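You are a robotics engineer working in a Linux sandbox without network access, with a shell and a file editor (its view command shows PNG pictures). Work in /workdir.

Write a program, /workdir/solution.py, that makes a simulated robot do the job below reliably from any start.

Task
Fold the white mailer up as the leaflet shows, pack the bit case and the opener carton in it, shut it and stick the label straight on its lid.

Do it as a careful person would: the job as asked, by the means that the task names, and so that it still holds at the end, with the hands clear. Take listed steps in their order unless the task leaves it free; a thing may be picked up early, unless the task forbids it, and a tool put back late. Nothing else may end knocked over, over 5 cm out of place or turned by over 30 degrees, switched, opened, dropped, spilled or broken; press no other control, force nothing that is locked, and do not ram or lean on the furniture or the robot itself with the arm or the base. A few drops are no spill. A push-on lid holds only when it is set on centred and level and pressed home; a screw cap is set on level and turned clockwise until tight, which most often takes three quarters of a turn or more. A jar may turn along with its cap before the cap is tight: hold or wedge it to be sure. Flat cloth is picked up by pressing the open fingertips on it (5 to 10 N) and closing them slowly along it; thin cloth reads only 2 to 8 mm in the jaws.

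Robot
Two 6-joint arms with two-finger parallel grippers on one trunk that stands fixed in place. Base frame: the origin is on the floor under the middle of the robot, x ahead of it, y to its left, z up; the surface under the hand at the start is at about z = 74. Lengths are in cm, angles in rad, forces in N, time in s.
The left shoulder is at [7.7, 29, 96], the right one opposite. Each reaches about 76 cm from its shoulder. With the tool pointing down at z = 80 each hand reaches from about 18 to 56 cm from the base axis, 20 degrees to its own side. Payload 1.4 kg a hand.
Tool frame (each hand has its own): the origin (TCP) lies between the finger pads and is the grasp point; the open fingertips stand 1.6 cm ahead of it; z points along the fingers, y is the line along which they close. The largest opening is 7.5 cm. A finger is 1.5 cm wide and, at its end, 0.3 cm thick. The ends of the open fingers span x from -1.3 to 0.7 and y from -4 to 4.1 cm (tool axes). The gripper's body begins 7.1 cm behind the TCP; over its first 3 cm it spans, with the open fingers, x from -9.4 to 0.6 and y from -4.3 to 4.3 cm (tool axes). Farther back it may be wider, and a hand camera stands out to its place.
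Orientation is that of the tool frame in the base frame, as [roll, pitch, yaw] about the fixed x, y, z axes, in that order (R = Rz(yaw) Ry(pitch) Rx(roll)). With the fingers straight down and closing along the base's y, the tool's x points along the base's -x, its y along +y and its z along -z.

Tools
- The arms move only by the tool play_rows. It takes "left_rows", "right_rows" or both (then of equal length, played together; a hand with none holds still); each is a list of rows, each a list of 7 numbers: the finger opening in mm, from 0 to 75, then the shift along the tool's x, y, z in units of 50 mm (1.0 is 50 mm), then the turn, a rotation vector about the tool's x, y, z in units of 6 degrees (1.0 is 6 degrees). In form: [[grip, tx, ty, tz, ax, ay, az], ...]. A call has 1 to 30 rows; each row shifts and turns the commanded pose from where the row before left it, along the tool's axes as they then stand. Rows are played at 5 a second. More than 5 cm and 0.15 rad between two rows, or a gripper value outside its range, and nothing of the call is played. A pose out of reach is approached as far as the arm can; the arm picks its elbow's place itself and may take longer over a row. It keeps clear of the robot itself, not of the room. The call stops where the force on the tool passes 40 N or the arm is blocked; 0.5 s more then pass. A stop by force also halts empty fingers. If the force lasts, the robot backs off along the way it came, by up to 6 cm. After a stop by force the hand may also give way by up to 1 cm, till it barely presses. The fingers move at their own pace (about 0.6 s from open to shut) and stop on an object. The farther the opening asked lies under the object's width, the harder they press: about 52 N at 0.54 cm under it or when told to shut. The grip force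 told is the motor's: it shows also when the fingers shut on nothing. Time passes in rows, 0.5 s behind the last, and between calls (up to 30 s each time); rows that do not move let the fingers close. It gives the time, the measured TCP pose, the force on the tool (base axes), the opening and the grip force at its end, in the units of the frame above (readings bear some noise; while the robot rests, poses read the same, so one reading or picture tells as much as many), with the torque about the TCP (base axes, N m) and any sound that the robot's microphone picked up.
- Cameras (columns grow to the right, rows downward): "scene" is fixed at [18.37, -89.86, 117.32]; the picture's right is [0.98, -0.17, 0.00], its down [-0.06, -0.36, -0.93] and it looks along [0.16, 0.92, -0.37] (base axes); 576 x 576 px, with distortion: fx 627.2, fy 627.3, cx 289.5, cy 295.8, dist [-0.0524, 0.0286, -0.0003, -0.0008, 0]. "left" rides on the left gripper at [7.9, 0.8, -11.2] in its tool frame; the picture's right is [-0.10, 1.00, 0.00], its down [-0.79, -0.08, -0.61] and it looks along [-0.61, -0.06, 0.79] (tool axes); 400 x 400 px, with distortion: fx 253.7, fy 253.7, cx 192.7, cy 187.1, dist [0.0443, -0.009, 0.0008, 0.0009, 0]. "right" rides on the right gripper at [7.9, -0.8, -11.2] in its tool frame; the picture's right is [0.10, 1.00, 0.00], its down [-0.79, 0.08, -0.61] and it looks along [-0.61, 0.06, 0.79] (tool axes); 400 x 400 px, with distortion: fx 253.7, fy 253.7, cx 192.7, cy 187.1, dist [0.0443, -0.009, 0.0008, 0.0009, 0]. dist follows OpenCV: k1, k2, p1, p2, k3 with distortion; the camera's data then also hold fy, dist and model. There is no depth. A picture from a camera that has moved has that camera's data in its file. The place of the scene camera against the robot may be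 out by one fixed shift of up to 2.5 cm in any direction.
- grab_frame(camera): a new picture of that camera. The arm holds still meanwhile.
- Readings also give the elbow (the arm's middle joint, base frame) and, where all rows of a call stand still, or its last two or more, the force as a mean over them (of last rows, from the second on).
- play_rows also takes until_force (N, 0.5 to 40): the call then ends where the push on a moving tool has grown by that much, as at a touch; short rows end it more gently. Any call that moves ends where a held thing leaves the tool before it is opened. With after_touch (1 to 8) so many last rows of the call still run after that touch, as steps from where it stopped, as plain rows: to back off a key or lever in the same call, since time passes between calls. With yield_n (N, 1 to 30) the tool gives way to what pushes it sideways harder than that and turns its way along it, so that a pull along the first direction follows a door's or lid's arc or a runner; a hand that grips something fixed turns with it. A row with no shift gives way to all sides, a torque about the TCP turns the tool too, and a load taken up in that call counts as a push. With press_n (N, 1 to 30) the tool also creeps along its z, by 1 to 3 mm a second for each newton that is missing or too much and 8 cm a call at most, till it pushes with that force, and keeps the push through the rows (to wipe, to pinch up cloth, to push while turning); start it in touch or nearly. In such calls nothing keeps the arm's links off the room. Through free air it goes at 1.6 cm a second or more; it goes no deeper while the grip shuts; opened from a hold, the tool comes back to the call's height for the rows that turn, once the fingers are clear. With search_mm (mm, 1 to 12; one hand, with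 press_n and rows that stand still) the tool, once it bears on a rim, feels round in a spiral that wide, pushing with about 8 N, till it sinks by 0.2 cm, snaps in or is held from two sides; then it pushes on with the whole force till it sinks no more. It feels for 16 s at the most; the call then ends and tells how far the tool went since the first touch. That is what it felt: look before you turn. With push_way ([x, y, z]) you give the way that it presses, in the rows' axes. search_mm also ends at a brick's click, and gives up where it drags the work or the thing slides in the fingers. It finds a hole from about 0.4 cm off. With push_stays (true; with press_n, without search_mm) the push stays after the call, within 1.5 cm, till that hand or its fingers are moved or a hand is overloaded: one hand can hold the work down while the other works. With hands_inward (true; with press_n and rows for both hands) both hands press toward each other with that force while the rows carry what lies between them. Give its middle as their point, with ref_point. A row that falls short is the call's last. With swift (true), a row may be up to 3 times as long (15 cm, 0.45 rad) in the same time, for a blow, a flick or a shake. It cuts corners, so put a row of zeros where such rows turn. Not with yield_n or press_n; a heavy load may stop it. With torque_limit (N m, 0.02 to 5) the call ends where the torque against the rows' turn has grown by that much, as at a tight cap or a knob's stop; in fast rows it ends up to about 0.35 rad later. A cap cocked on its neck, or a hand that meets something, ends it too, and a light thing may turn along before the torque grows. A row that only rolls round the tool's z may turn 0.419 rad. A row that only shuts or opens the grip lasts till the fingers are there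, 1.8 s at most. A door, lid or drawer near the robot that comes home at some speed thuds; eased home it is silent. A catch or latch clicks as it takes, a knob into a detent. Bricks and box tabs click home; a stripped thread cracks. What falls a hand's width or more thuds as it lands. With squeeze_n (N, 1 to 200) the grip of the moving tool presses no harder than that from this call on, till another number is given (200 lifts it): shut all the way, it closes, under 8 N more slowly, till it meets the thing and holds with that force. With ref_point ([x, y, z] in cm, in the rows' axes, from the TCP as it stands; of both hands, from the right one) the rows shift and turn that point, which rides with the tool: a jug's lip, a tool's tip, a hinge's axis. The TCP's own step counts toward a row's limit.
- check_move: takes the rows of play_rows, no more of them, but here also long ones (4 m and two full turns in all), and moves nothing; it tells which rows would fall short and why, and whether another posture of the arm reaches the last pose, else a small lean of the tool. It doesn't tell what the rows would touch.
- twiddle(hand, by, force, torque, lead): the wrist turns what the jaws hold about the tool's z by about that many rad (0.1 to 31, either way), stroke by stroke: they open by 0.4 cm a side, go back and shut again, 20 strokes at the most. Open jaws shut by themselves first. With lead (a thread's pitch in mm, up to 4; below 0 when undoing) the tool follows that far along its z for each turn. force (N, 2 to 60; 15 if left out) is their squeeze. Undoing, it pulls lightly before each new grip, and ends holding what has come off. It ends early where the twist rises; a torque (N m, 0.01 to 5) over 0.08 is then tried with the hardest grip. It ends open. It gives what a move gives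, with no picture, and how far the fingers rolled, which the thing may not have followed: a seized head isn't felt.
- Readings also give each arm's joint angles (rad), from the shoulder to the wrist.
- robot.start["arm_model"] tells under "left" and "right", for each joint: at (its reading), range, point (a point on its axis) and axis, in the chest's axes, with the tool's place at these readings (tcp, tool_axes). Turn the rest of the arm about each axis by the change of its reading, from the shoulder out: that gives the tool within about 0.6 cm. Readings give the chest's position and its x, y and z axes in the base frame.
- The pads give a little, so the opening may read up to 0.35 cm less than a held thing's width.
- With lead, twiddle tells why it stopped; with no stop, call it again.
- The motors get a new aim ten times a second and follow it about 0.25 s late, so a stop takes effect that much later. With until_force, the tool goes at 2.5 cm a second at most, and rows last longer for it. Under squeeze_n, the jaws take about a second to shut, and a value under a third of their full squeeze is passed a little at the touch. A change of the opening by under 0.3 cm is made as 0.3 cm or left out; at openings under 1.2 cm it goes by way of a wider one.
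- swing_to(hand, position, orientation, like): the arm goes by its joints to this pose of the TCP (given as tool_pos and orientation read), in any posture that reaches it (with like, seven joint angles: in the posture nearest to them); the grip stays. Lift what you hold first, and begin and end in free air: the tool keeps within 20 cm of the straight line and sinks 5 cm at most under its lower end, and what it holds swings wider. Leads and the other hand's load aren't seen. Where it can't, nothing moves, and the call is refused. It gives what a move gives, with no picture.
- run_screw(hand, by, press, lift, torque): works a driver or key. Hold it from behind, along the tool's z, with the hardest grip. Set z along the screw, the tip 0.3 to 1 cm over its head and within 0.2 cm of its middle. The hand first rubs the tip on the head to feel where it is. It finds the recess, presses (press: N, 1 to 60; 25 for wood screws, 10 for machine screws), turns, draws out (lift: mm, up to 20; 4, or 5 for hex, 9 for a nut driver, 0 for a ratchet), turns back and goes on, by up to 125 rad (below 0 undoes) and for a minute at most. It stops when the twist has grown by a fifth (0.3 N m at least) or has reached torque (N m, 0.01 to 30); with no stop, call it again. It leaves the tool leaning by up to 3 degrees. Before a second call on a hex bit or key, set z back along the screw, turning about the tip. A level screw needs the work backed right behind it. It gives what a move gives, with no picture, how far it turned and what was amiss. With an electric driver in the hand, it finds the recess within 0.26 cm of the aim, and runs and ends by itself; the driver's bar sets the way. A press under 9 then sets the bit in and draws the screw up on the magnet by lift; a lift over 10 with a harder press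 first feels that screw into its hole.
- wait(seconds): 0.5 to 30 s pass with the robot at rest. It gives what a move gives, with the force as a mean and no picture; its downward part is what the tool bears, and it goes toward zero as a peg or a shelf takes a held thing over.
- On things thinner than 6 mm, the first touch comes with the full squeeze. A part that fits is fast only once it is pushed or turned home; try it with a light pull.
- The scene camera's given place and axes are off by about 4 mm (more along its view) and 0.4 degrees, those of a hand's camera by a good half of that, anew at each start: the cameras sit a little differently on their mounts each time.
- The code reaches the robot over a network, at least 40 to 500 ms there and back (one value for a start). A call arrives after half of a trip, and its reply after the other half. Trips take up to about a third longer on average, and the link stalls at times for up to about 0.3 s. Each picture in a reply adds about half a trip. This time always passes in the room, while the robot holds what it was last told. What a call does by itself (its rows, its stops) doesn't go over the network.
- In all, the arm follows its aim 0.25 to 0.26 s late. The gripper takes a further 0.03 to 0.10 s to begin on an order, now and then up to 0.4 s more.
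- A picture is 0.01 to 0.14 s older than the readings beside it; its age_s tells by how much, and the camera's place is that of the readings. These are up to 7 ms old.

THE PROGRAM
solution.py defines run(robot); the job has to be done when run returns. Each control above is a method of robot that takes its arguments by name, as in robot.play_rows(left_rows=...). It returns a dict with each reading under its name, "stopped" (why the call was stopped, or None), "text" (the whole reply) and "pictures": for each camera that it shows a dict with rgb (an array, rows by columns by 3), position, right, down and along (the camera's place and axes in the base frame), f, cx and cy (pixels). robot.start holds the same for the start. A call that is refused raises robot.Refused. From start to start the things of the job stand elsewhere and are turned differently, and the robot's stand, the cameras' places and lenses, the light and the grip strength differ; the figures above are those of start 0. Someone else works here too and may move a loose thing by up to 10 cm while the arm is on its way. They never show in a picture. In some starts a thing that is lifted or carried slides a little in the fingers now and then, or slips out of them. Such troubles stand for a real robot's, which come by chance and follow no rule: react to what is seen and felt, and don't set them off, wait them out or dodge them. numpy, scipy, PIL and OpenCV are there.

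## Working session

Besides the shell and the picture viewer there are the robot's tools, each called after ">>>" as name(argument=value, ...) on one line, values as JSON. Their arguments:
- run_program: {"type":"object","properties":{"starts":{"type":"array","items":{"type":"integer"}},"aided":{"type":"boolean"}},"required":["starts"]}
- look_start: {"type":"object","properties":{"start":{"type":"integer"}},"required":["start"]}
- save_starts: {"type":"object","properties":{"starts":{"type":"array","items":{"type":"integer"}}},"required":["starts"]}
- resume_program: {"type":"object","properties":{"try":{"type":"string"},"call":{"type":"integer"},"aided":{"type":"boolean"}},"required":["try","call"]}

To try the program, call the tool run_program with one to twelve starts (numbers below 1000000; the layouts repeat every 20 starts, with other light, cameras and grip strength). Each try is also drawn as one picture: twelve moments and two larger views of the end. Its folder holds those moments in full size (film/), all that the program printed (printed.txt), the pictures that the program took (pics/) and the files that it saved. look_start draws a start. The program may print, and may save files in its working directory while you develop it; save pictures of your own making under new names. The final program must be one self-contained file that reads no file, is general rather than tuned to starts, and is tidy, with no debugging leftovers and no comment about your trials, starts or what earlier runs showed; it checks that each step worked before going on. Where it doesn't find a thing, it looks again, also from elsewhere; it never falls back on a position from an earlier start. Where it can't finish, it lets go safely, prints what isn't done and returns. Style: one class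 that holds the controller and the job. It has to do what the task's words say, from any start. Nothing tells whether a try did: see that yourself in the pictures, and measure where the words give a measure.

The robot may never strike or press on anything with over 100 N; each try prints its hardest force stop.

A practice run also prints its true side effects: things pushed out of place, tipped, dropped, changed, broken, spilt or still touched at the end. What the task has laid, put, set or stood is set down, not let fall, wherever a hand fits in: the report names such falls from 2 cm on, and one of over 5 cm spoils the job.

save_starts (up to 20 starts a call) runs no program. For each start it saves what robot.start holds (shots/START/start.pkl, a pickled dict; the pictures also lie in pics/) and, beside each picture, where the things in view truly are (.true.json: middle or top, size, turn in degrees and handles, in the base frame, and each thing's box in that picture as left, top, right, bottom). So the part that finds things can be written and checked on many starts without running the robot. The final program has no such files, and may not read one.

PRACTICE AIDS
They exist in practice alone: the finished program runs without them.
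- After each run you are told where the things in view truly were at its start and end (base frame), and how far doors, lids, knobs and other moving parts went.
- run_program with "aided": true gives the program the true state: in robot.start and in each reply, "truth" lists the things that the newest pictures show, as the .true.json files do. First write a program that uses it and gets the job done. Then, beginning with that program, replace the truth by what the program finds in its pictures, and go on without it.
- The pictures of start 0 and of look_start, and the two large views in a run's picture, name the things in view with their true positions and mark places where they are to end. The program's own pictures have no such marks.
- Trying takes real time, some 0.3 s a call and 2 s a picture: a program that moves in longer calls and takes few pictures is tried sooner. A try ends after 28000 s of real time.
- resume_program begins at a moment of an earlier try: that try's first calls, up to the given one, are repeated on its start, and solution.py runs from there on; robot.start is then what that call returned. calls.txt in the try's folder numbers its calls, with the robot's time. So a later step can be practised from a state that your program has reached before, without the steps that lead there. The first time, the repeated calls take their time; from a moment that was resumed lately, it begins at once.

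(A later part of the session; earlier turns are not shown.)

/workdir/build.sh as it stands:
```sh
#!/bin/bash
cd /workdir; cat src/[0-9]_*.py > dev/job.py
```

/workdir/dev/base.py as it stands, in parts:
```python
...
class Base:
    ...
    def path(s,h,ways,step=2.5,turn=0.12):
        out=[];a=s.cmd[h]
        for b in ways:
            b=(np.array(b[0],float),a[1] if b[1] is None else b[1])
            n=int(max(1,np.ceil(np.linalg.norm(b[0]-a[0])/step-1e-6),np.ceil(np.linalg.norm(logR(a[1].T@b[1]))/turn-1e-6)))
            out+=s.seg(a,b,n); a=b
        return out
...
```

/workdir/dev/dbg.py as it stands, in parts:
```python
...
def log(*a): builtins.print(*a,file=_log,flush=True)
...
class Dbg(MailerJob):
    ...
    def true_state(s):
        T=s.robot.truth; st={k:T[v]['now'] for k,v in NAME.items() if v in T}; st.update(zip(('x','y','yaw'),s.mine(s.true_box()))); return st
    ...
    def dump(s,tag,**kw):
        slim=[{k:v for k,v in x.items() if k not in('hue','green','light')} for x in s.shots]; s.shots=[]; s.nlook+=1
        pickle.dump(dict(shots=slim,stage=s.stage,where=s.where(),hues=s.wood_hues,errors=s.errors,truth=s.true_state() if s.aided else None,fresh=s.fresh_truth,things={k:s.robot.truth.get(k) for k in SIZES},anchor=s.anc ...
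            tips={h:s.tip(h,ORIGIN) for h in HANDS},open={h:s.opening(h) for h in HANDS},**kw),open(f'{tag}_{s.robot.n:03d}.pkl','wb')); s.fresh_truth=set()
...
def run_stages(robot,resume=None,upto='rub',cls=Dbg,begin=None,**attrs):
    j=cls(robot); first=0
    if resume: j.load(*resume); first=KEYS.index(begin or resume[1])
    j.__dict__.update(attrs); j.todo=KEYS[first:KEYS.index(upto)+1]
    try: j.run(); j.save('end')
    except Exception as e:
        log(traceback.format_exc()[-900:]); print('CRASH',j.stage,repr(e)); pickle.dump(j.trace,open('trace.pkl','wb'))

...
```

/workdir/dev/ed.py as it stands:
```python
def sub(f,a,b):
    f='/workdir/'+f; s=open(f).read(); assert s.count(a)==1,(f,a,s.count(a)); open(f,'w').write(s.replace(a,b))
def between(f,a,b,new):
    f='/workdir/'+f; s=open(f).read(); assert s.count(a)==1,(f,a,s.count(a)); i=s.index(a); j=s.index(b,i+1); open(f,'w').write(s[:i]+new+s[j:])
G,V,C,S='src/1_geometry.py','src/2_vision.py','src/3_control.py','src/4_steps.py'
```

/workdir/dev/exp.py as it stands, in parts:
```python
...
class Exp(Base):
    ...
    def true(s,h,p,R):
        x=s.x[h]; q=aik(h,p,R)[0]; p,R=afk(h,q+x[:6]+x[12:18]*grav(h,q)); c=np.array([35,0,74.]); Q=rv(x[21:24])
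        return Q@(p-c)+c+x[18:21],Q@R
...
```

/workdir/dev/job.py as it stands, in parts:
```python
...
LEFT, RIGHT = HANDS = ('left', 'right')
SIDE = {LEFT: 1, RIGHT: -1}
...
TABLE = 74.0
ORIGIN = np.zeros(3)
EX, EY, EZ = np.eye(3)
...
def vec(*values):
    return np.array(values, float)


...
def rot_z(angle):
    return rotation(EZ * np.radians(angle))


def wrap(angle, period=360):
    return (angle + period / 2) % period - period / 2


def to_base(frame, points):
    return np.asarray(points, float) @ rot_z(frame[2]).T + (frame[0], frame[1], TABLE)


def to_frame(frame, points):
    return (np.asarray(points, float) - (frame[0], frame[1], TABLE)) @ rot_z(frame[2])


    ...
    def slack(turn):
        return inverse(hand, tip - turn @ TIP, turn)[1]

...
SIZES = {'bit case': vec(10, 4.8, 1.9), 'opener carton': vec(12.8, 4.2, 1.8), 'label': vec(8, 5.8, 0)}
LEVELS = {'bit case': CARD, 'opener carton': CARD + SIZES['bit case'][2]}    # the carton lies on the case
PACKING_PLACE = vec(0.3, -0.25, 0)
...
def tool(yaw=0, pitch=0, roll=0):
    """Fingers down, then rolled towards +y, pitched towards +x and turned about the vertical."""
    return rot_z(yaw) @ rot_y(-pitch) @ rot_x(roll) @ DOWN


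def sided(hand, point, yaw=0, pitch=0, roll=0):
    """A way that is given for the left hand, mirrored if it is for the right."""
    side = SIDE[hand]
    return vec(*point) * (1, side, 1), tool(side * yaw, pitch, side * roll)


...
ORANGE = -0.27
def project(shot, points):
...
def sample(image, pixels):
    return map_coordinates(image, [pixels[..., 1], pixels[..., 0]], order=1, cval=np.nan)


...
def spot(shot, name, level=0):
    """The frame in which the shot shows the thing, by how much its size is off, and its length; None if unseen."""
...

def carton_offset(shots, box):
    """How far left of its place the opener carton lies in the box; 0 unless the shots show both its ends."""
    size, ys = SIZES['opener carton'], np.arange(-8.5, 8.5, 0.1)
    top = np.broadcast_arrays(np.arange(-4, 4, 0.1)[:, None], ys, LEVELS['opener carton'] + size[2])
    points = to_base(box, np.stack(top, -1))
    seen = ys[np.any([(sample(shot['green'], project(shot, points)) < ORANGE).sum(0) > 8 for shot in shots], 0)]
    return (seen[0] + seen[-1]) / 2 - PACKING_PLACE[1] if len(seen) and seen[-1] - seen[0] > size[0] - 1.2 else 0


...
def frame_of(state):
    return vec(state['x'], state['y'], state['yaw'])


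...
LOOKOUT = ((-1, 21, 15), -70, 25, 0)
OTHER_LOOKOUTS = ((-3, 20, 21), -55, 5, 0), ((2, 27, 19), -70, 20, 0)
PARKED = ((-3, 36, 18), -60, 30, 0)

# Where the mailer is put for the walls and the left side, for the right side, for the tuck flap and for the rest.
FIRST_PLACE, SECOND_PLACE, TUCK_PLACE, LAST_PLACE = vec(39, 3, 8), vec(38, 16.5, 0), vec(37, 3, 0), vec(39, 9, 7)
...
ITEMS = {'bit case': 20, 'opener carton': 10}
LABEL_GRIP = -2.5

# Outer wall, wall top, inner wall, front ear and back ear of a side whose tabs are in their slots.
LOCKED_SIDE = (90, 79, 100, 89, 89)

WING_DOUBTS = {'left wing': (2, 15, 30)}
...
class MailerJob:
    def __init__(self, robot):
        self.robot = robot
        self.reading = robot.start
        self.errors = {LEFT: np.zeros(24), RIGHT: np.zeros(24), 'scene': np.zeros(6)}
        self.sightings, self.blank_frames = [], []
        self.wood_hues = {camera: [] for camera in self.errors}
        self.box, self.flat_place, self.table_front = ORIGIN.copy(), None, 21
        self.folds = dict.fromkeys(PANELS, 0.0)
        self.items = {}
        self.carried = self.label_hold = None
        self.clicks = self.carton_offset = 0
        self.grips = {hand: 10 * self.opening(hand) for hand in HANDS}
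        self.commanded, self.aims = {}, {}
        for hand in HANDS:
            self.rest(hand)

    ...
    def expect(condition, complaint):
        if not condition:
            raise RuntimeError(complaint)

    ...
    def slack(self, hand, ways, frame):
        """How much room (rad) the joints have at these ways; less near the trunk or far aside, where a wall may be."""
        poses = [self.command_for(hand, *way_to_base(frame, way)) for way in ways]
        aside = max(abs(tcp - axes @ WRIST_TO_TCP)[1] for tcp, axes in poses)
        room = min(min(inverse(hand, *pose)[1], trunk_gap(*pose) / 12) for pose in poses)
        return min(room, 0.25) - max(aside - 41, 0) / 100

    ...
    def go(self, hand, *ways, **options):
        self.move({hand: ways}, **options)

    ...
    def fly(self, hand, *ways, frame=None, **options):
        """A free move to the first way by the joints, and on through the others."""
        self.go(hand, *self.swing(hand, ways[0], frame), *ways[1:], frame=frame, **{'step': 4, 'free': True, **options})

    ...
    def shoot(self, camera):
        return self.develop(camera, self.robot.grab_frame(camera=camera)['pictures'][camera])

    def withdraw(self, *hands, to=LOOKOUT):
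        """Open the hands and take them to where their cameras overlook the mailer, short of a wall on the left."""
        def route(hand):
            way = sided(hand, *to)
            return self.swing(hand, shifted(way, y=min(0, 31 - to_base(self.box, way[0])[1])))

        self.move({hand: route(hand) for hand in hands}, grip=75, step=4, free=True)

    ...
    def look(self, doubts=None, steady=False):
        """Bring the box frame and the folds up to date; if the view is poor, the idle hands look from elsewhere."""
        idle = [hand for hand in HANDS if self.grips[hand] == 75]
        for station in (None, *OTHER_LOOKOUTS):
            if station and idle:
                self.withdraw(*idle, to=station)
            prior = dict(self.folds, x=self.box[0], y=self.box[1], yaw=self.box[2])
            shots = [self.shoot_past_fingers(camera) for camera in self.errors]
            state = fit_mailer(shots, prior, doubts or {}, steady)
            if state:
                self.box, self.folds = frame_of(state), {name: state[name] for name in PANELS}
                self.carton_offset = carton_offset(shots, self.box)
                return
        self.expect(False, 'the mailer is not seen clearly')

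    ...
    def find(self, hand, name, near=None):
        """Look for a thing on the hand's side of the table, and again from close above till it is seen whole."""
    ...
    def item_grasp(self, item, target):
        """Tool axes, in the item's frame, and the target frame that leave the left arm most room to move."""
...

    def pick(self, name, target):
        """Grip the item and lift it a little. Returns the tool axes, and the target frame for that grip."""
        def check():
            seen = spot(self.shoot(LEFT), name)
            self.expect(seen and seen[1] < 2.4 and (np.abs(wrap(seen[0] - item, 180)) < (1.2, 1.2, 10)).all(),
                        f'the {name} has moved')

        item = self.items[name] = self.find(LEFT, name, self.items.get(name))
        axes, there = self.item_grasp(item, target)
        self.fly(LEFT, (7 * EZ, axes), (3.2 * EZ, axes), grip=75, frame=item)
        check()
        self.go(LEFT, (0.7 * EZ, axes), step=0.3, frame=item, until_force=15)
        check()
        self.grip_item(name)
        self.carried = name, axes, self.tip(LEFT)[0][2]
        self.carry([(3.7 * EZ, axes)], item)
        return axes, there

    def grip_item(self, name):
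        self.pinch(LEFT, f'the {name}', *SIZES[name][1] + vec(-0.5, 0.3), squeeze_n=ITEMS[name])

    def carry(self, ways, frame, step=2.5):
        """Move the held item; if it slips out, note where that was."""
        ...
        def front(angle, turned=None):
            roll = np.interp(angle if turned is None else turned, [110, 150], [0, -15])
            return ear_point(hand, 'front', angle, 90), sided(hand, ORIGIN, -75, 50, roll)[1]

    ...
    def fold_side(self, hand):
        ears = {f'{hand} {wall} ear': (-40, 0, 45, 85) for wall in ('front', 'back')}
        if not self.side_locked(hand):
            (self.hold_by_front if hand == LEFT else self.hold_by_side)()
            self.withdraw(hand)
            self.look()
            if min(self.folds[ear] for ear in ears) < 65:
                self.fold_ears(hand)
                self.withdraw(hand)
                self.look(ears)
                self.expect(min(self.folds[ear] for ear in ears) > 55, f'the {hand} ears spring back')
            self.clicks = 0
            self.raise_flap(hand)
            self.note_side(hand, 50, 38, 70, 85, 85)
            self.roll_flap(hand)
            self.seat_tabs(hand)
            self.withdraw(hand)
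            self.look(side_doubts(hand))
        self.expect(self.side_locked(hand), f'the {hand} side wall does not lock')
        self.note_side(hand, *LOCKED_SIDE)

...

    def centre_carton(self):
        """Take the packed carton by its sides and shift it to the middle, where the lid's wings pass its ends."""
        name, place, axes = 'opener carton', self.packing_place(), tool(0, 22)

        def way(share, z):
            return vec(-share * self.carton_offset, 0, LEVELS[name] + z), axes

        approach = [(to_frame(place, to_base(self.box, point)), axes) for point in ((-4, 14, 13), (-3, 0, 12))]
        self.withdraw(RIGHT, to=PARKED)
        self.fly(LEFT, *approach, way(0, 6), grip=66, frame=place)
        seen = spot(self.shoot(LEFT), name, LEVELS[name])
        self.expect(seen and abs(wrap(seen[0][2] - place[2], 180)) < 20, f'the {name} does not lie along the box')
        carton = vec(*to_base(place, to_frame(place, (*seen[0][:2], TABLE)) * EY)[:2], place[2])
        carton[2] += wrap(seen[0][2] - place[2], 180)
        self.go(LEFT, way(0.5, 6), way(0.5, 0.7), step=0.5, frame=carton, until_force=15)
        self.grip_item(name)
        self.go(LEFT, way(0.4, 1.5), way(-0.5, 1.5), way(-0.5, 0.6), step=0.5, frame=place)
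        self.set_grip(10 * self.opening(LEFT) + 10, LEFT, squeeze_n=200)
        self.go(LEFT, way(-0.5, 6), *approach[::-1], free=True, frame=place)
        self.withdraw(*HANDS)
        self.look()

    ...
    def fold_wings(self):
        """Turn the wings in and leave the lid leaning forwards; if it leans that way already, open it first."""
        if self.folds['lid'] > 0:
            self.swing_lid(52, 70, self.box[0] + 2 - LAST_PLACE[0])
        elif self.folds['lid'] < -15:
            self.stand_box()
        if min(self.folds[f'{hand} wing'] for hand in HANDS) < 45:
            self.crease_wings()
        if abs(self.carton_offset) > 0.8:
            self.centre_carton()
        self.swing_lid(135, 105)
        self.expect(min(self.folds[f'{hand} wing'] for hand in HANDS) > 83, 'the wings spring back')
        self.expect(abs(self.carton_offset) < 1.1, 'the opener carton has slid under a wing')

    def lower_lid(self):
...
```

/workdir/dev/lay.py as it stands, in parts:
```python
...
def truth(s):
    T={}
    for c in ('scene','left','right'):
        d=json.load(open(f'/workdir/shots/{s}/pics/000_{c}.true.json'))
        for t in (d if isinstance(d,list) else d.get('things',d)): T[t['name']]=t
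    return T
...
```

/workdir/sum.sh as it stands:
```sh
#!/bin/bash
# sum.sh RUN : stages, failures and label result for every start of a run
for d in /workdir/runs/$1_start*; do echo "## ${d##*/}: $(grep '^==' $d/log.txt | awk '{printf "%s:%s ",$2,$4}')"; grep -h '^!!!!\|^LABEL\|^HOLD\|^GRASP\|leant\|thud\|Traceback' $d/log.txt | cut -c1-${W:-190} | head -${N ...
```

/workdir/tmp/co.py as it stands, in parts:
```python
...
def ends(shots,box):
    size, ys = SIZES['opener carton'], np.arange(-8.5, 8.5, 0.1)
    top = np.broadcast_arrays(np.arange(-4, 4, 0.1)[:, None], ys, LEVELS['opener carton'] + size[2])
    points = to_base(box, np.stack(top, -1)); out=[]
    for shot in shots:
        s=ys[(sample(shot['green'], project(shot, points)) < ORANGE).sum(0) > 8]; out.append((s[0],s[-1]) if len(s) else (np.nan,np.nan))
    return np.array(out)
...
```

```bash
cd /workdir && cp -r src dev/src_140 && cat > tmp/e150.py <<'E'
import sys; sys.path.insert(0,'dev')
from ed import *
between(V,'def carton_offset(','\n\n# ----','''def packed_offset(shot, box, name):
    """How far left of its place a packed item lies in the box; if part of it is hidden, how far at least."""
    size, ys = SIZES[name], np.arange(-8.5, 8.5, 0.1)
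    top = np.broadcast_arrays(np.arange(-4.5, 3, 0.1)[:, None], ys, LEVELS[name] + size[2])
    green = sample(shot['green'], project(shot, to_base(box, np.stack(top, -1))))
    seen = ys[(green > 0.45 if name == 'bit case' else green < ORANGE).sum(0) > 3]
    if not len(seen):
        return 0
    offset, hidden = (seen[0] + seen[-1]) / 2 - PACKING_PLACE[1], max(size[0] - 0.6 - np.ptp(seen), 0)
    return offset - np.clip(offset, -hidden / 2, hidden / 2)
''')
sub(C,"self.clicks = self.carton_offset = 0","self.clicks = 0")
sub(C,"                self.carton_offset = carton_offset(shots, self.box)\n","")
sub(C,"        self.items = {}\n","        self.items, self.lost_at = {}, ORIGIN\n")
sub(C,"PARKED = ((-3, 36, 18), -60, 30, 0)\n","PARKED = ((-3, 36, 18), -60, 30, 0)\nTO_FRONT, FRONT_VIEW = ((-6, 18, 22), -45, 10, 0), ((-8, 0, 21), 0, 0, 0)\n")
sub(C,"LABEL_GRIP = -2.5\n","LABEL_GRIP = -2.5\n\n# How far a packed item may lie off its place before a lid wing comes down on it.\nPLAY = {'bit case': 1.8, 'opener carton': 1.1}\n")
between(S,"    def pick(self, name, target):","        self.grip_item(name)\n",'''    def pick(self, name, target):
        """Grip the item and lift it a little. Returns the tool axes, and the target frame for that grip.

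        On its way down the hand watches whether the item is moved. Glare can feign that, so an item that is
        found again just where it was lost is taken without watching.
        """
        def unmoved(frame):
            return (np.abs(wrap(frame - item, 180)) < (1.2, 1.2, 10)).all()

        def watch():
            seen = spot(self.shoot(LEFT), name)
            if not (seen and seen[1] < 2.4 and unmoved(seen[0]) or unmoved(self.lost_at)):
                self.lost_at = item
                self.expect(False, f'the {name} is not seen where it was')

        item = self.items[name] = self.find(LEFT, name, self.items.get(name))
        axes, there = self.item_grasp(item, target)
        self.fly(LEFT, (7 * EZ, axes), (3.2 * EZ, axes), grip=75, frame=item)
        watch()
        self.go(LEFT, (0.7 * EZ, axes), step=0.3, frame=item, until_force=15)
        watch()
''')
between(S,"    def centre_carton(self):","        self.grip_item(name)\n",'''    def look_inside(self):
        """How far left of its place each item lies. The case shows under the carton only from the front."""
        self.fly(LEFT, sided(LEFT, *TO_FRONT), sided(LEFT, *FRONT_VIEW), grip=75)
        shot = self.shoot(LEFT)
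        self.go(LEFT, sided(LEFT, *TO_FRONT), sided(LEFT, *LOOKOUT), step=4, free=True)
        return {name: packed_offset(shot, self.box, name) for name in ITEMS}

    def centre(self, name, offset):
        """Take a packed item by its sides and shift it to the middle, where the lid's wings pass its ends."""
        place, axes = self.packing_place(), tool(0, 22)

        def way(share, z):
            return vec(-share * offset, 0, LEVELS[name] + z), axes

        approach = [(to_frame(place, to_base(self.box, point)), axes) for point in ((-4, 14, 13), (-3, 0, 12))]
        self.withdraw(RIGHT, to=PARKED)
        self.fly(LEFT, *approach, (8 * EZ, axes), grip=66, frame=place)
        seen = spot(self.shoot(LEFT), 'opener carton', LEVELS['opener carton'])
        self.expect(seen and abs(wrap(seen[0][2] - place[2], 180)) < 20, 'the items do not lie along the box')
        pile = vec(*to_base(place, to_frame(place, (*seen[0][:2], TABLE)) * EY)[:2], place[2])
        pile[2] += wrap(seen[0][2] - place[2], 180)
        self.go(LEFT, way(0.5, 6), way(0.5, 0.7), step=0.5, frame=pile, until_force=15)
''')
sub(S,'''        if abs(self.carton_offset) > 0.8:
            self.centre_carton()
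''','''        offsets = self.look_inside()
        for name in ITEMS:
            if abs(offsets[name]) > PLAY[name] - 0.3:
                self.centre(name, offsets[name])
                offsets = self.look_inside()
''')
sub(S,'''        self.expect(abs(self.carton_offset) < 1.1, 'the opener carton has slid under a wing')
''','''        for name, offset in self.look_inside().items():
            self.expect(abs(offset) < PLAY[name], f'the {name} has slid under a wing')
''')
E
python3 tmp/e150.py && ./build.sh && diff <(cat dev/final_140.py) dev/job.py | head -150
cat >> dev/dbg.py <<'E'

class Inside(Dbg):
    """logs the view from the front; may pack the case off centre"""
    shove=None
    def packing_place(s):
        f=super().packing_place()
        if s.stage=='case' and s.shove: f[:2]+=(rot_z(s.box[2])@vec(0,s.shove,0))[:2]
        return f
    def look_inside(s):
        s.shots=[]; out=super().look_inside(); true={}
        if s.aided:
            b=frame_of(s.true_state())
            for k in ITEMS:
                v=s.robot.truth[k]; true[k]=np.r_[to_frame(b,to_base(s.anchor[1],to_frame(s.anchor[0],v['centre'])))[:2]-PACKING_PLACE[:2],wrap(v['yaw']+s.anchor[1][2]-s.anchor[0][2]-b[2]-90,180)]
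        s.dump('inside',box=s.box.copy(),folds=dict(s.folds),true=true); log('INSIDE',s.robot.n,{k[0]:round(float(v),2) for k,v in out.items()},'true',{k[0]:v for k,v in true.items()}); return out
E
cat > dev/stub_inside.py <<'E'
import sys; sys.path.insert(0,'/workdir/dev')
from dbg import *
SHOVE=[0,2.8,-2.8,0,2.2,-2.2,0,3,-3,1.2,-1.2,0]
def run(robot):
    k=int(abs(hash(tuple(robot.start['left_tool_pos'])+tuple(robot.start['right_tool_pos']))))%12
    print('shove',SHOVE[k]); run_stages(robot,cls=Inside,shove=SHOVE[k])
E
sed -i 's/\^GRASP/^GRASP\\|^INSIDE/' sum.sh
python3 - <<'E'
import sys; sys.path.insert(0,'/workdir/dev')
from job import *
import types
class R: start={f'{h}_{k}':v for h in HANDS for k,v in (('opening',7.5),('tool_pos',[30,10*SIDE[h],95]),('orientation',[3.14,0,3.14]))}
j=MailerJob(R)
for box in ((36,6,-3),(36,12,17),(42,6,17),(42,13,-3),(39,9,7),(35,14,20)):
    j.box=vec(*box); print(box,[round(j.slack(LEFT,[sided(LEFT,*s)],j.box),2) for s in (LOOKOUT,TO_FRONT,FRONT_VIEW)])
E
```

```text
532,538c532,541
< def carton_offset(shots, box):
<     """How far left of its place the opener carton lies in the box; 0 unless the shots show both its ends."""
<     size, ys = SIZES['opener carton'], np.arange(-8.5, 8.5, 0.1)
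<     top = np.broadcast_arrays(np.arange(-4, 4, 0.1)[:, None], ys, LEVELS['opener carton'] + size[2])
<     points = to_base(box, np.stack(top, -1))
<     seen = ys[np.any([(sample(shot['green'], project(shot, points)) < ORANGE).sum(0) > 8 for shot in shots], 0)]
<     return (seen[0] + seen[-1]) / 2 - PACKING_PLACE[1] if len(seen) and seen[-1] - seen[0] > size[0] - 1.2 else 0
---
> def packed_offset(shot, box, name):
>     """How far left of its place a packed item lies in the box; if part of it is hidden, how far at least."""
>     size, ys = SIZES[name], np.arange(-8.5, 8.5, 0.1)
>     top = np.broadcast_arrays(np.arange(-4.5, 3, 0.1)[:, None], ys, LEVELS[name] + size[2])
>     green = sample(shot['green'], project(shot, to_base(box, np.stack(top, -1))))
>     seen = ys[(green > 0.45 if name == 'bit case' else green < ORANGE).sum(0) > 3]
>     if not len(seen):
>         return 0
>     offset, hidden = (seen[0] + seen[-1]) / 2 - PACKING_PLACE[1], max(size[0] - 0.6 - np.ptp(seen), 0)
>     return offset - np.clip(offset, -hidden / 2, hidden / 2)
851a855
> TO_FRONT, FRONT_VIEW = ((-6, 18, 22), -45, 10, 0), ((-8, 0, 21), 0, 0, 0)
859a864,866
> # How far a packed item may lie off its place before a lid wing comes down on it.
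> PLAY = {'bit case': 1.8, 'opener carton': 1.1}
> 
881c888
<         self.items = {}
---
>         self.items, self.lost_at = {}, ORIGIN
883c890
<         self.clicks = self.carton_offset = 0
---
>         self.clicks = 0
1127d1133
<                 self.carton_offset = carton_offset(shots, self.box)
1222,1223c1228,1236
<         """Grip the item and lift it a little. Returns the tool axes, and the target frame for that grip."""
<         def check():
---
>         """Grip the item and lift it a little. Returns the tool axes, and the target frame for that grip.
> 
>         On its way down the hand watches whether the item is moved. Glare can feign that, so an item that is
>         found again just where it was lost is taken without watching.
>         """
>         def unmoved(frame):
>             return (np.abs(wrap(frame - item, 180)) < (1.2, 1.2, 10)).all()
> 
>         def watch():
1225,1226c1238,1240
<             self.expect(seen and seen[1] < 2.4 and (np.abs(wrap(seen[0] - item, 180)) < (1.2, 1.2, 10)).all(),
<                         f'the {name} has moved')
---
>             if not (seen and seen[1] < 2.4 and unmoved(seen[0]) or unmoved(self.lost_at)):
>                 self.lost_at = item
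>                 self.expect(False, f'the {name} is not seen where it was')
1231c1245
<         check()
---
>         watch()
1233c1247
<         check()
---
>         watch()
1695,1697c1709,1718
<     def centre_carton(self):
<         """Take the packed carton by its sides and shift it to the middle, where the lid's wings pass its ends."""
<         name, place, axes = 'opener carton', self.packing_place(), tool(0, 22)
---
>     def look_inside(self):
>         """How far left of its place each item lies. The case shows under the carton only from the front."""
>         self.fly(LEFT, sided(LEFT, *TO_FRONT), sided(LEFT, *FRONT_VIEW), grip=75)
>         shot = self.shoot(LEFT)
>         self.go(LEFT, sided(LEFT, *TO_FRONT), sided(LEFT, *LOOKOUT), step=4, free=True)
>         return {name: packed_offset(shot, self.box, name) for name in ITEMS}
> 
>     def centre(self, name, offset):
>         """Take a packed item by its sides and shift it to the middle, where the lid's wings pass its ends."""
>         place, axes = self.packing_place(), tool(0, 22)
1700c1721
<             return vec(-share * self.carton_offset, 0, LEVELS[name] + z), axes
---
>             return vec(-share * offset, 0, LEVELS[name] + z), axes
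1704,1709c1725,1730
<         self.fly(LEFT, *approach, way(0, 6), grip=66, frame=place)
<         seen = spot(self.shoot(LEFT), name, LEVELS[name])
<         self.expect(seen and abs(wrap(seen[0][2] - place[2], 180)) < 20, f'the {name} does not lie along the box')
<         carton = vec(*to_base(place, to_frame(place, (*seen[0][:2], TABLE)) * EY)[:2], place[2])
<         carton[2] += wrap(seen[0][2] - place[2], 180)
<         self.go(LEFT, way(0.5, 6), way(0.5, 0.7), step=0.5, frame=carton, until_force=15)
---
>         self.fly(LEFT, *approach, (8 * EZ, axes), grip=66, frame=place)
>         seen = spot(self.shoot(LEFT), 'opener carton', LEVELS['opener carton'])
>         self.expect(seen and abs(wrap(seen[0][2] - place[2], 180)) < 20, 'the items do not lie along the box')
>         pile = vec(*to_base(place, to_frame(place, (*seen[0][:2], TABLE)) * EY)[:2], place[2])
>         pile[2] += wrap(seen[0][2] - place[2], 180)
>         self.go(LEFT, way(0.5, 6), way(0.5, 0.7), step=0.5, frame=pile, until_force=15)
1776,1777c1797,1801
<         if abs(self.carton_offset) > 0.8:
<             self.centre_carton()
---
>         offsets = self.look_inside()
>         for name in ITEMS:
>             if abs(offsets[name]) > PLAY[name] - 0.3:
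>                 self.centre(name, offsets[name])
>                 offsets = self.look_inside()
1780c1804,1805
<         self.expect(abs(self.carton_offset) < 1.1, 'the opener carton has slid under a wing')
---
>         for name, offset in self.look_inside().items():
>             self.expect(abs(offset) < PLAY[name], f'the {name} has slid under a wing')
(36, 6, -3) [0.25, 0.25, np.float64(0.22)]
(36, 12, 17) [0.25, 0.25, np.float64(0.25)]
(42, 6, 17) [0.25, 0.25, np.float64(0.12)]
(42, 13, -3) [0.25, 0.25, np.float64(0.21)]
(39, 9, 7) [0.25, 0.25, np.float64(0.21)]
(35, 14, 20) [0.25, 0.25, 0.25]
```

```bash
cd /workdir && cp dev/stub_inside.py solution.py
```

```text
(no output)
```

>>> run_program(starts=[224,232,226,213,214,227,228,230,231,233], aided=true)

```text
start 224: the program ran to its end; ended at 43 s after 27 calls; force stops 0; side effects: none; picture: runs/147_start224/film.png
truly, at the start (base frame, cm): white mailer middle [34.7, 0.9, 74.1], turned -105.0 degrees; bit case middle [33.6, 46.7, 74.9], turned 90.0 degrees; white mailer inside top [35.1, 0.8, 74.3], turned -105.0 degrees; opener carton middle [45.9, 47.5, 74.9], turned 102.0 degrees; label middle [46.3, -30.7, 81.5], turned -61.0 degrees; white mailer left front ear middle [29.5, 14.1, 74.1], turned to -0.0 degrees (shut 90.0, open 0.0); label feeder middle [50.0, -28.6, 77.7], turned -61.0 degrees; white mailer left wall top middle [38.9, 16.4, 74.1], turned to 0.0 degrees (shut 90.0, open 0.0); white mailer left outer wall middle [38.0, 13.0, 74.1], turned to -0.0 degrees (shut 90.0, open 0.0); white mailer left inner wall middle [39.8, 19.7, 74.1], turned to 0.0 degrees (shut 90.0, open 0.0); white mailer right inner wall middle [29.7, -17.8, 74.1], turned to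 0.0 degrees (shut 90.0, open 0.0); white mailer front wall middle [26.5, 3.1, 74.1], turned to 0.0 degrees (shut 90.0, open 0.0); white mailer right wall top middle [30.6, -14.5, 74.1], turned to 0.0 degrees (shut 90.0, open 0.0); white mailer left back ear middle [45.8, 9.7, 74.1], turned to 0.0 degrees (shut 90.0, open 0.0); white mailer right outer wall middle [31.5, -11.1, 74.1], turned to -0.0 degrees (shut 90.0, open 0.0); white mailer right back ear middle [39.9, -12.2, 74.1], turned to 0.0 degrees (shut 90.0, open 0.0)
truly, at the end (base frame, cm): white mailer middle [34.7, 0.9, 74.1], turned -105.0 degrees; bit case middle [33.6, 46.7, 74.9], turned 90.0 degrees; white mailer inside top [35.1, 0.8, 74.3], turned -105.0 degrees; opener carton middle [45.9, 47.5, 74.9], turned 102.0 degrees; label middle [46.3, -30.7, 81.5], turned -61.0 degrees; white mailer right lid wing middle [48.4, -13.6, 74.1], turned to 0.0 degrees (shut 90.0, open 0.0); white mailer right back ear middle [39.9, -12.2, 74.1], turned to 0.0 degrees (shut 90.0, open 0.0); label feeder middle [50.0, -28.6, 77.7], turned -61.0 degrees; white mailer lid middle [51.1, -3.5, 74.1], turned to -0.0 degrees (shut 90.0, open 0.0); white mailer back wall middle [43.0, -1.3, 74.1], turned to -0.0 degrees (shut 90.0, open 0.0); white mailer tuck flap middle [58.8, -5.6, 74.1], turned to -0.0 degrees (shut 90.0, open 0.0); white mailer right outer wall middle [31.5, -11.1, 74.1], turned to -0.0 degrees (shut 90.0, open 0.0); white mailer right wall top middle [30.6, -14.5, 74.1], turned to 0.0 degrees (shut 90.0, open 0.0); white mailer right inner wall middle [29.7, -17.8, 74.1], turned to 0.0 degrees (shut 90.0, open 0.0); white mailer left lid wing middle [53.8, 6.7, 74.1], turned to 0.0 degrees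 (shut 90.0, open 0.0); white mailer right front ear middle [23.6, -7.9, 74.1], turned to -0.0 degrees (shut 90.0, open 0.0)
truly, parts that move: white mailer left front ear turns from 90 (shut) to 0 (open) degrees: -0 at the start, -0 to -0 on the way, -0 at the end; white mailer left wall top turns from 90 (shut) to 0 (open) degrees: 0 at the start, 0 to 0 on the way, 0 at the end; white mailer left outer wall turns from 90 (shut) to 0 (open) degrees: -0 at the start, -0 to -0 on the way, -0 at the end; white mailer left inner wall turns from 90 (shut) to 0 (open) degrees: 0 at the start, 0 to 0 on the way, 0 at the end; white mailer right inner wall turns from 90 (shut) to 0 (open) degrees: 0 at the start, 0 to 0 on the way, 0 at the end; white mailer front wall turns from 90 (shut) to 0 (open) degrees: 0 at the start, 0 to 0 on the way, 0 at the end; white mailer right wall top turns from 90 (shut) to 0 (open) degrees: 0 at the start, 0 to 0 on the way, 0 at the end; white mailer left back ear turns from 90 (shut) to 0 (open) degrees: 0 at the start, 0 to 0 on the way, 0 at the end
shove 2.8
CRASH square TypeError("MailerJob.centre() missing 2 required positional arguments: 'name' and 'offset'")

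start 232: the program ran to its end; ended at 31 s after 27 calls; force stops 0; side effects: none; picture: runs/147_start232/film.png
truly, at the start (base frame, cm): white mailer middle [38.8, 7.4, 74.1], turned -66.0 degrees; bit case middle [44.0, 38.1, 74.9], turned -105.0 degrees; white mailer inside top [39.2, 7.6, 74.3], turned -66.0 degrees; opener carton middle [55.4, 41.9, 74.9], turned 43.0 degrees; label middle [48.9, -24.9, 81.5], turned -109.0 degrees; white mailer front wall middle [31.1, 3.9, 74.1], turned to 0.0 degrees (shut 90.0, open 0.0); white mailer right front ear middle [35.9, -6.4, 74.1], turned to -0.0 degrees (shut 90.0, open 0.0); white mailer right outer wall middle [44.0, -4.0, 74.1], turned to -0.0 degrees (shut 90.0, open 0.0); white mailer left wall top middle [32.3, 22.0, 74.1], turned to 0.0 degrees (shut 90.0, open 0.0); white mailer left inner wall middle [30.9, 25.1, 74.1], turned to 0.0 degrees (shut 90.0, open 0.0); white mailer left outer wall middle [33.7, 18.8, 74.1], turned to -0.0 degrees (shut 90.0, open 0.0); white mailer left front ear middle [26.5, 14.3, 74.1], turned to -0.0 degrees (shut 90.0, open 0.0); white mailer right wall top middle [45.4, -7.2, 74.1], turned to 0.0 degrees (shut 90.0, open 0.0); white mailer left back ear middle [41.8, 21.2, 74.1], turned to 0.0 degrees (shut 90.0, open 0.0); white mailer right inner wall middle [46.8, -10.3, 74.1], turned to 0.0 degrees (shut 90.0, open 0.0); white mailer left lid wing middle [50.0, 24.0, 74.1], turned to 0.0 degrees (shut 90.0, open 0.0)
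truly, at the end (base frame, cm): white mailer middle [38.8, 7.4, 74.1], turned -66.0 degrees; bit case middle [44.0, 38.1, 74.9], turned -105.0 degrees; white mailer inside top [39.2, 7.6, 74.3], turned -66.0 degrees; opener carton middle [55.4, 41.9, 74.9], turned 43.0 degrees; label middle [48.9, -24.9, 81.5], turned -109.0 degrees; white mailer right wall top middle [45.4, -7.2, 74.1], turned to 0.0 degrees (shut 90.0, open 0.0); white mailer right inner wall middle [46.8, -10.3, 74.1], turned to 0.0 degrees (shut 90.0, open 0.0); white mailer right outer wall middle [44.0, -4.0, 74.1], turned to -0.0 degrees (shut 90.0, open 0.0); white mailer right back ear middle [51.2, 0.5, 74.1], turned to 0.0 degrees (shut 90.0, open 0.0); white mailer right front ear middle [35.9, -6.4, 74.1], turned to -0.0 degrees (shut 90.0, open 0.0); white mailer left lid wing middle [50.0, 24.0, 74.1], turned to 0.0 degrees (shut 90.0, open 0.0); label feeder middle [53.0, -26.3, 77.7], turned -109.0 degrees; white mailer right lid wing middle [58.6, 4.8, 74.1], turned to 0.0 degrees (shut 90.0, open 0.0); white mailer back wall middle [46.7, 10.9, 74.1], turned to -0.0 degrees (shut 90.0, open 0.0); white mailer front wall middle [31.1, 3.9, 74.1], turned to 0.0 degrees (shut 90.0, open 0.0); white mailer left back ear middle [41.8, 21.2, 74.1], turned to 0.0 degrees (shut 90.0, open 0.0)
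truly, parts that move: white mailer front wall turns from 90 (shut) to 0 (open) degrees: 0 at the start, 0 to 0 on the way, 0 at the end; white mailer right front ear turns from 90 (shut) to 0 (open) degrees: -0 at the start, -0 to -0 on the way, -0 at the end; white mailer right outer wall turns from 90 (shut) to 0 (open) degrees: -0 at the start, -0 to -0 on the way, -0 at the end; white mailer left wall top turns from 90 (shut) to 0 (open) degrees: 0 at the start, 0 to 0 on the way, 0 at the end; white mailer left inner wall turns from 90 (shut) to 0 (open) degrees: 0 at the start, 0 to 0 on the way, 0 at the end; white mailer left outer wall turns from 90 (shut) to 0 (open) degrees: -0 at the start, -0 to -0 on the way, -0 at the end; white mailer left front ear turns from 90 (shut) to 0 (open) degrees: -0 at the start, -0 to -0 on the way, -0 at the end; white mailer right wall top turns from 90 (shut) to 0 (open) degrees: 0 at the start, 0 to 0 on the way, 0 at the end
shove 0
CRASH square TypeError("MailerJob.centre() missing 2 required positional arguments: 'name' and 'offset'")

start 226: the program ran to its end; ended at 34 s after 27 calls; force stops 0; side effects: none; picture: runs/147_start226/film.png
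truly, at the start (base frame, cm): white mailer middle [41.3, 2.1, 74.1], turned -99.0 degrees; bit case middle [46.5, 39.4, 74.9], turned 10.0 degrees; white mailer inside top [41.7, 2.0, 74.3], turned -99.0 degrees; opener carton middle [61.0, 43.5, 74.9], turned -23.0 degrees; label middle [52.9, -28.0, 81.5], turned -86.0 degrees; white mailer right inner wall middle [38.4, -17.1, 74.1], turned to 0.0 degrees (shut 90.0, open 0.0); white mailer right wall top middle [38.9, -13.7, 74.1], turned to 0.0 degrees (shut 90.0, open 0.0); label feeder middle [57.2, -27.7, 77.7], turned -86.0 degrees; white mailer right outer wall middle [39.4, -10.3, 74.1], turned to -0.0 degrees (shut 90.0, open 0.0); white mailer right front ear middle [31.3, -7.9, 74.1], turned to -0.0 degrees (shut 90.0, open 0.0); white mailer right back ear middle [47.9, -10.4, 74.1], turned to 0.0 degrees (shut 90.0, open 0.0); white mailer left inner wall middle [44.2, 21.3, 74.1], turned to 0.0 degrees (shut 90.0, open 0.0); white mailer left front ear middle [34.7, 14.6, 74.1], turned to -0.0 degrees (shut 90.0, open 0.0); white mailer left wall top middle [43.7, 17.9, 74.1], turned to 0.0 degrees (shut 90.0, open 0.0)
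truly, at the end (base frame, cm): white mailer middle [41.3, 2.1, 74.1], turned -99.0 degrees; bit case middle [46.5, 39.4, 74.9], turned 10.0 degrees; white mailer inside top [41.7, 2.0, 74.3], turned -99.0 degrees; opener carton middle [61.0, 43.5, 74.9], turned -23.0 degrees; label middle [52.9, -28.0, 81.5], turned -86.0 degrees; white mailer right back ear middle [47.9, -10.4, 74.1], turned to 0.0 degrees (shut 90.0, open 0.0); white mailer right outer wall middle [39.4, -10.3, 74.1], turned to -0.0 degrees (shut 90.0, open 0.0); white mailer right lid wing middle [56.5, -10.8, 74.1], turned to 0.0 degrees (shut 90.0, open 0.0); white mailer right wall top middle [38.9, -13.7, 74.1], turned to 0.0 degrees (shut 90.0, open 0.0); white mailer right inner wall middle [38.4, -17.1, 74.1], turned to 0.0 degrees (shut 90.0, open 0.0); white mailer back wall middle [49.8, 0.8, 74.1], turned to -0.0 degrees (shut 90.0, open 0.0); label feeder middle [57.2, -27.7, 77.7], turned -86.0 degrees; white mailer lid middle [58.1, -0.4, 74.1], turned to -0.0 degrees (shut 90.0, open 0.0); white mailer right front ear middle [31.3, -7.9, 74.1], turned to -0.0 degrees (shut 90.0, open 0.0); white mailer tuck flap middle [66.0, -1.6, 74.1], turned to -0.0 degrees (shut 90.0, open 0.0); white mailer front wall middle [32.9, 3.3, 74.1], turned to 0.0 degrees (shut 90.0, open 0.0)
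truly, parts that move: white mailer right inner wall turns from 90 (shut) to 0 (open) degrees: 0 at the start, 0 to 0 on the way, 0 at the end; white mailer right wall top turns from 90 (shut) to 0 (open) degrees: 0 at the start, 0 to 0 on the way, 0 at the end; white mailer right outer wall turns from 90 (shut) to 0 (open) degrees: -0 at the start, -0 to -0 on the way, -0 at the end; white mailer right front ear turns from 90 (shut) to 0 (open) degrees: -0 at the start, -0 to -0 on the way, -0 at the end; white mailer right back ear turns from 90 (shut) to 0 (open) degrees: 0 at the start, 0 to 0 on the way, 0 at the end; white mailer left inner wall turns from 90 (shut) to 0 (open) degrees: 0 at the start, 0 to 0 on the way, 0 at the end; white mailer left front ear turns from 90 (shut) to 0 (open) degrees: -0 at the start, -0 to -0 on the way, -0 at the end; white mailer left wall top turns from 90 (shut) to 0 (open) degrees: 0 at the start, 0 to 0 on the way, 0 at the end
shove 3
CRASH square TypeError("MailerJob.centre() missing 2 required positional arguments: 'name' and 'offset'")

start 213: the program ran to its end; ended at 71 s after 55 calls; force stops 0; side effects: none; picture: runs/147_start213/film.png
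truly, at the start (base frame, cm): white mailer middle [29.1, -16.5, 74.1], turned -91.0 degrees; bit case middle [28.8, 18.5, 74.9], turned -10.0 degrees; white mailer inside top [29.5, -16.5, 74.3], turned -91.0 degrees; opener carton middle [45.7, 14.4, 74.9], turned 13.0 degrees; label middle [41.2, -51.6, 81.5], turned -70.0 degrees; white mailer left inner wall middle [29.3, 2.9, 74.1], turned to 0.0 degrees (shut 90.0, open 0.0); white mailer left wall top middle [29.3, -0.5, 74.1], turned to 0.0 degrees (shut 90.0, open 0.0); white mailer right inner wall middle [28.8, -35.9, 74.1], turned to 0.0 degrees (shut 90.0, open 0.0); white mailer right wall top middle [28.9, -32.5, 74.1], turned to 0.0 degrees (shut 90.0, open 0.0); white mailer right back ear middle [37.3, -28.0, 74.1], turned to 0.0 degrees (shut 90.0, open 0.0); white mailer left outer wall middle [29.2, -4.0, 74.1], turned to -0.0 degrees (shut 90.0, open 0.0); white mailer right outer wall middle [28.9, -29.0, 74.1], turned to -0.0 degrees (shut 90.0, open 0.0); white mailer left front ear middle [20.8, -5.0, 74.1], turned to -0.0 degrees (shut 90.0, open 0.0); white mailer left back ear middle [37.6, -5.2, 74.1], turned to 0.0 degrees (shut 90.0, open 0.0); white mailer right lid wing middle [45.9, -27.3, 74.1], turned to 0.0 degrees (shut 90.0, open 0.0); label feeder middle [45.2, -50.1, 77.7], turned -70.0 degrees
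truly, at the end (base frame, cm): white mailer middle [29.1, -16.5, 74.1], turned -91.0 degrees; bit case middle [35.5, 35.2, 74.9], turned 0.0 degrees; white mailer inside top [29.5, -16.5, 74.3], turned -91.0 degrees; opener carton middle [51.1, 35.4, 74.9], turned 0.0 degrees; label middle [41.2, -51.6, 81.5], turned -70.0 degrees; white mailer right lid wing middle [45.9, -27.3, 74.1], turned to 0.0 degrees (shut 90.0, open 0.0); white mailer right back ear middle [37.3, -28.0, 74.1], turned to 0.0 degrees (shut 90.0, open 0.0); white mailer lid middle [46.0, -16.7, 74.1], turned to -0.0 degrees (shut 90.0, open 0.0); white mailer back wall middle [37.6, -16.6, 74.1], turned to -0.0 degrees (shut 90.0, open 0.0); white mailer tuck flap middle [54.0, -16.8, 74.1], turned to -0.0 degrees (shut 90.0, open 0.0); white mailer right outer wall middle [28.9, -29.0, 74.1], turned to -0.0 degrees (shut 90.0, open 0.0); white mailer right wall top middle [28.9, -32.5, 74.1], turned to 0.0 degrees (shut 90.0, open 0.0); white mailer left lid wing middle [46.2, -6.2, 74.1], turned to 0.0 degrees (shut 90.0, open 0.0); white mailer right inner wall middle [28.8, -35.9, 74.1], turned to 0.0 degrees (shut 90.0, open 0.0); white mailer left back ear middle [37.6, -5.2, 74.1], turned to 0.0 degrees (shut 90.0, open 0.0); white mailer right front ear middle [20.5, -27.8, 74.1], turned to -0.0 degrees (shut 90.0, open 0.0)
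truly, parts that move: white mailer left inner wall turns from 90 (shut) to 0 (open) degrees: 0 at the start, 0 to 0 on the way, 0 at the end; white mailer left wall top turns from 90 (shut) to 0 (open) degrees: 0 at the start, 0 to 0 on the way, 0 at the end; white mailer right inner wall turns from 90 (shut) to 0 (open) degrees: 0 at the start, 0 to 0 on the way, 0 at the end; white mailer right wall top turns from 90 (shut) to 0 (open) degrees: 0 at the start, 0 to 0 on the way, 0 at the end; white mailer right back ear turns from 90 (shut) to 0 (open) degrees: 0 at the start, 0 to 0 on the way, 0 at the end; white mailer left outer wall turns from 90 (shut) to 0 (open) degrees: -0 at the start, -0 to -0 on the way, -0 at the end; white mailer right outer wall turns from 90 (shut) to 0 (open) degrees: -0 at the start, -0 to -0 on the way, -0 at the end; white mailer left front ear turns from 90 (shut) to 0 (open) degrees: -0 at the start, -0 to -0 on the way, -0 at the end
shove -1.2
CRASH square TypeError("MailerJob.centre() missing 2 required positional arguments: 'name' and 'offset'")

start 214: the program ran to its end; ended at 68 s after 43 calls; force stops 0; side effects: none; picture: runs/147_start214/film.png
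truly, at the start (base frame, cm): white mailer middle [27.5, -1.0, 74.1], turned -116.0 degrees; bit case middle [28.3, 39.4, 74.9], turned 137.0 degrees; white mailer inside top [27.8, -1.2, 74.3], turned -116.0 degrees; opener carton middle [44.1, 27.5, 74.9], turned 78.0 degrees; label middle [41.5, -29.1, 81.5], turned -100.0 degrees; white mailer left inner wall middle [36.0, 16.5, 74.1], turned to 0.0 degrees (shut 90.0, open 0.0); white mailer back wall middle [35.2, -4.7, 74.1], turned to -0.0 degrees (shut 90.0, open 0.0); white mailer left wall top middle [34.5, 13.4, 74.1], turned to 0.0 degrees (shut 90.0, open 0.0); white mailer right back ear middle [30.0, -14.9, 74.1], turned to 0.0 degrees (shut 90.0, open 0.0); white mailer left outer wall middle [33.0, 10.2, 74.1], turned to -0.0 degrees (shut 90.0, open 0.0); white mailer right outer wall middle [22.0, -12.2, 74.1], turned to -0.0 degrees (shut 90.0, open 0.0); white mailer lid middle [42.7, -8.4, 74.1], turned to -0.0 degrees (shut 90.0, open 0.0); white mailer right lid wing middle [38.1, -17.9, 74.1], turned to 0.0 degrees (shut 90.0, open 0.0); white mailer left front ear middle [24.9, 12.9, 74.1], turned to -0.0 degrees (shut 90.0, open 0.0); white mailer right wall top middle [20.5, -15.4, 74.1], turned to 0.0 degrees (shut 90.0, open 0.0); white mailer left back ear middle [40.0, 5.5, 74.1], turned to 0.0 degrees (shut 90.0, open 0.0)
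truly, at the end (base frame, cm): white mailer middle [27.5, -1.0, 74.1], turned -116.0 degrees; bit case middle [28.3, 39.4, 74.9], turned 137.0 degrees; white mailer inside top [27.8, -1.2, 74.3], turned -116.0 degrees; opener carton middle [48.6, 35.1, 74.9], turned 0.0 degrees; label middle [41.5, -29.1, 81.5], turned -100.0 degrees; white mailer right lid wing middle [38.1, -17.9, 74.1], turned to 0.0 degrees (shut 90.0, open 0.0); white mailer tuck flap middle [49.9, -11.9, 74.1], turned to -0.0 degrees (shut 90.0, open 0.0); white mailer lid middle [42.7, -8.4, 74.1], turned to -0.0 degrees (shut 90.0, open 0.0); label feeder middle [45.8, -29.8, 77.7], turned -100.0 degrees; white mailer right back ear middle [30.0, -14.9, 74.1], turned to 0.0 degrees (shut 90.0, open 0.0); white mailer back wall middle [35.2, -4.7, 74.1], turned to -0.0 degrees (shut 90.0, open 0.0); white mailer left lid wing middle [47.3, 1.0, 74.1], turned to 0.0 degrees (shut 90.0, open 0.0); white mailer left inner wall middle [36.0, 16.5, 74.1], turned to 0.0 degrees (shut 90.0, open 0.0); white mailer right outer wall middle [22.0, -12.2, 74.1], turned to -0.0 degrees (shut 90.0, open 0.0); white mailer left back ear middle [40.0, 5.5, 74.1], turned to 0.0 degrees (shut 90.0, open 0.0); white mailer right wall top middle [20.5, -15.4, 74.1], turned to 0.0 degrees (shut 90.0, open 0.0)
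truly, parts that move: white mailer left inner wall turns from 90 (shut) to 0 (open) degrees: 0 at the start, 0 to 0 on the way, 0 at the end; white mailer back wall turns from 90 (shut) to 0 (open) degrees: -0 at the start, -0 to -0 on the way, -0 at the end; white mailer left wall top turns from 90 (shut) to 0 (open) degrees: 0 at the start, 0 to 0 on the way, 0 at the end; white mailer right back ear turns from 90 (shut) to 0 (open) degrees: 0 at the start, 0 to 0 on the way, 0 at the end; white mailer left outer wall turns from 90 (shut) to 0 (open) degrees: -0 at the start, -0 to -0 on the way, -0 at the end; white mailer right outer wall turns from 90 (shut) to 0 (open) degrees: -0 at the start, -0 to -0 on the way, -0 at the end; white mailer lid turns from 90 (shut) to 0 (open) degrees: -0 at the start, -0 to -0 on the way, -0 at the end; white mailer right lid wing turns from 90 (shut) to 0 (open) degrees: 0 at the start, 0 to 0 on the way, 0 at the end
shove -2.2
CRASH square TypeError("MailerJob.centre() missing 2 required positional arguments: 'name' and 'offset'")

start 227: the program ran to its end; ended at 77 s after 55 calls; force stops 0; side effects: none; picture: runs/147_start227/film.png
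truly, at the start (base frame, cm): white mailer middle [35.2, -14.4, 74.1], turned -94.0 degrees; bit case middle [37.1, 23.4, 74.9], turned -102.0 degrees; white mailer inside top [35.6, -14.4, 74.3], turned -94.0 degrees; opener carton middle [48.1, 13.2, 74.9], turned 125.0 degrees; label middle [46.0, -46.6, 81.5], turned -105.0 degrees; white mailer right outer wall middle [34.4, -26.8, 74.1], turned to -0.0 degrees (shut 90.0, open 0.0); white mailer right front ear middle [26.1, -25.2, 74.1], turned to -0.0 degrees (shut 90.0, open 0.0); white mailer right wall top middle [34.1, -30.3, 74.1], turned to 0.0 degrees (shut 90.0, open 0.0); white mailer front wall middle [26.7, -13.8, 74.1], turned to 0.0 degrees (shut 90.0, open 0.0); white mailer right inner wall middle [33.9, -33.7, 74.1], turned to 0.0 degrees (shut 90.0, open 0.0); white mailer right back ear middle [42.8, -26.3, 74.1], turned to 0.0 degrees (shut 90.0, open 0.0); white mailer back wall middle [43.7, -14.9, 74.1], turned to -0.0 degrees (shut 90.0, open 0.0); white mailer left inner wall middle [36.5, 5.0, 74.1], turned to 0.0 degrees (shut 90.0, open 0.0); white mailer left front ear middle [27.6, -2.5, 74.1], turned to -0.0 degrees (shut 90.0, open 0.0); white mailer left wall top middle [36.3, 1.6, 74.1], turned to 0.0 degrees (shut 90.0, open 0.0); white mailer right lid wing middle [51.4, -26.0, 74.1], turned to 0.0 degrees (shut 90.0, open 0.0)
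truly, at the end (base frame, cm): white mailer middle [35.2, -14.4, 74.1], turned -94.0 degrees; white mailer inside top [35.6, -14.4, 74.3], turned -94.0 degrees; opener carton middle [51.4, 35.6, 74.9], turned -179.0 degrees; label middle [46.0, -46.6, 81.5], turned -105.0 degrees; white mailer right back ear middle [42.8, -26.3, 74.1], turned to 0.0 degrees (shut 90.0, open 0.0); white mailer right lid wing middle [51.4, -26.0, 74.1], turned to 0.0 degrees (shut 90.0, open 0.0); white mailer back wall middle [43.7, -14.9, 74.1], turned to -0.0 degrees (shut 90.0, open 0.0); white mailer lid middle [52.1, -15.5, 74.1], turned to -0.0 degrees (shut 90.0, open 0.0); white mailer right outer wall middle [34.4, -26.8, 74.1], turned to -0.0 degrees (shut 90.0, open 0.0); white mailer right wall top middle [34.1, -30.3, 74.1], turned to 0.0 degrees (shut 90.0, open 0.0); white mailer right inner wall middle [33.9, -33.7, 74.1], turned to 0.0 degrees (shut 90.0, open 0.0); white mailer tuck flap middle [60.1, -16.0, 74.1], turned to -0.0 degrees (shut 90.0, open 0.0); white mailer right front ear middle [26.1, -25.2, 74.1], turned to -0.0 degrees (shut 90.0, open 0.0); white mailer left lid wing middle [52.8, -5.0, 74.1], turned to 0.0 degrees (shut 90.0, open 0.0); white mailer left back ear middle [44.3, -3.6, 74.1], turned to 0.0 degrees (shut 90.0, open 0.0); label feeder middle [50.1, -47.7, 77.7], turned -105.0 degrees
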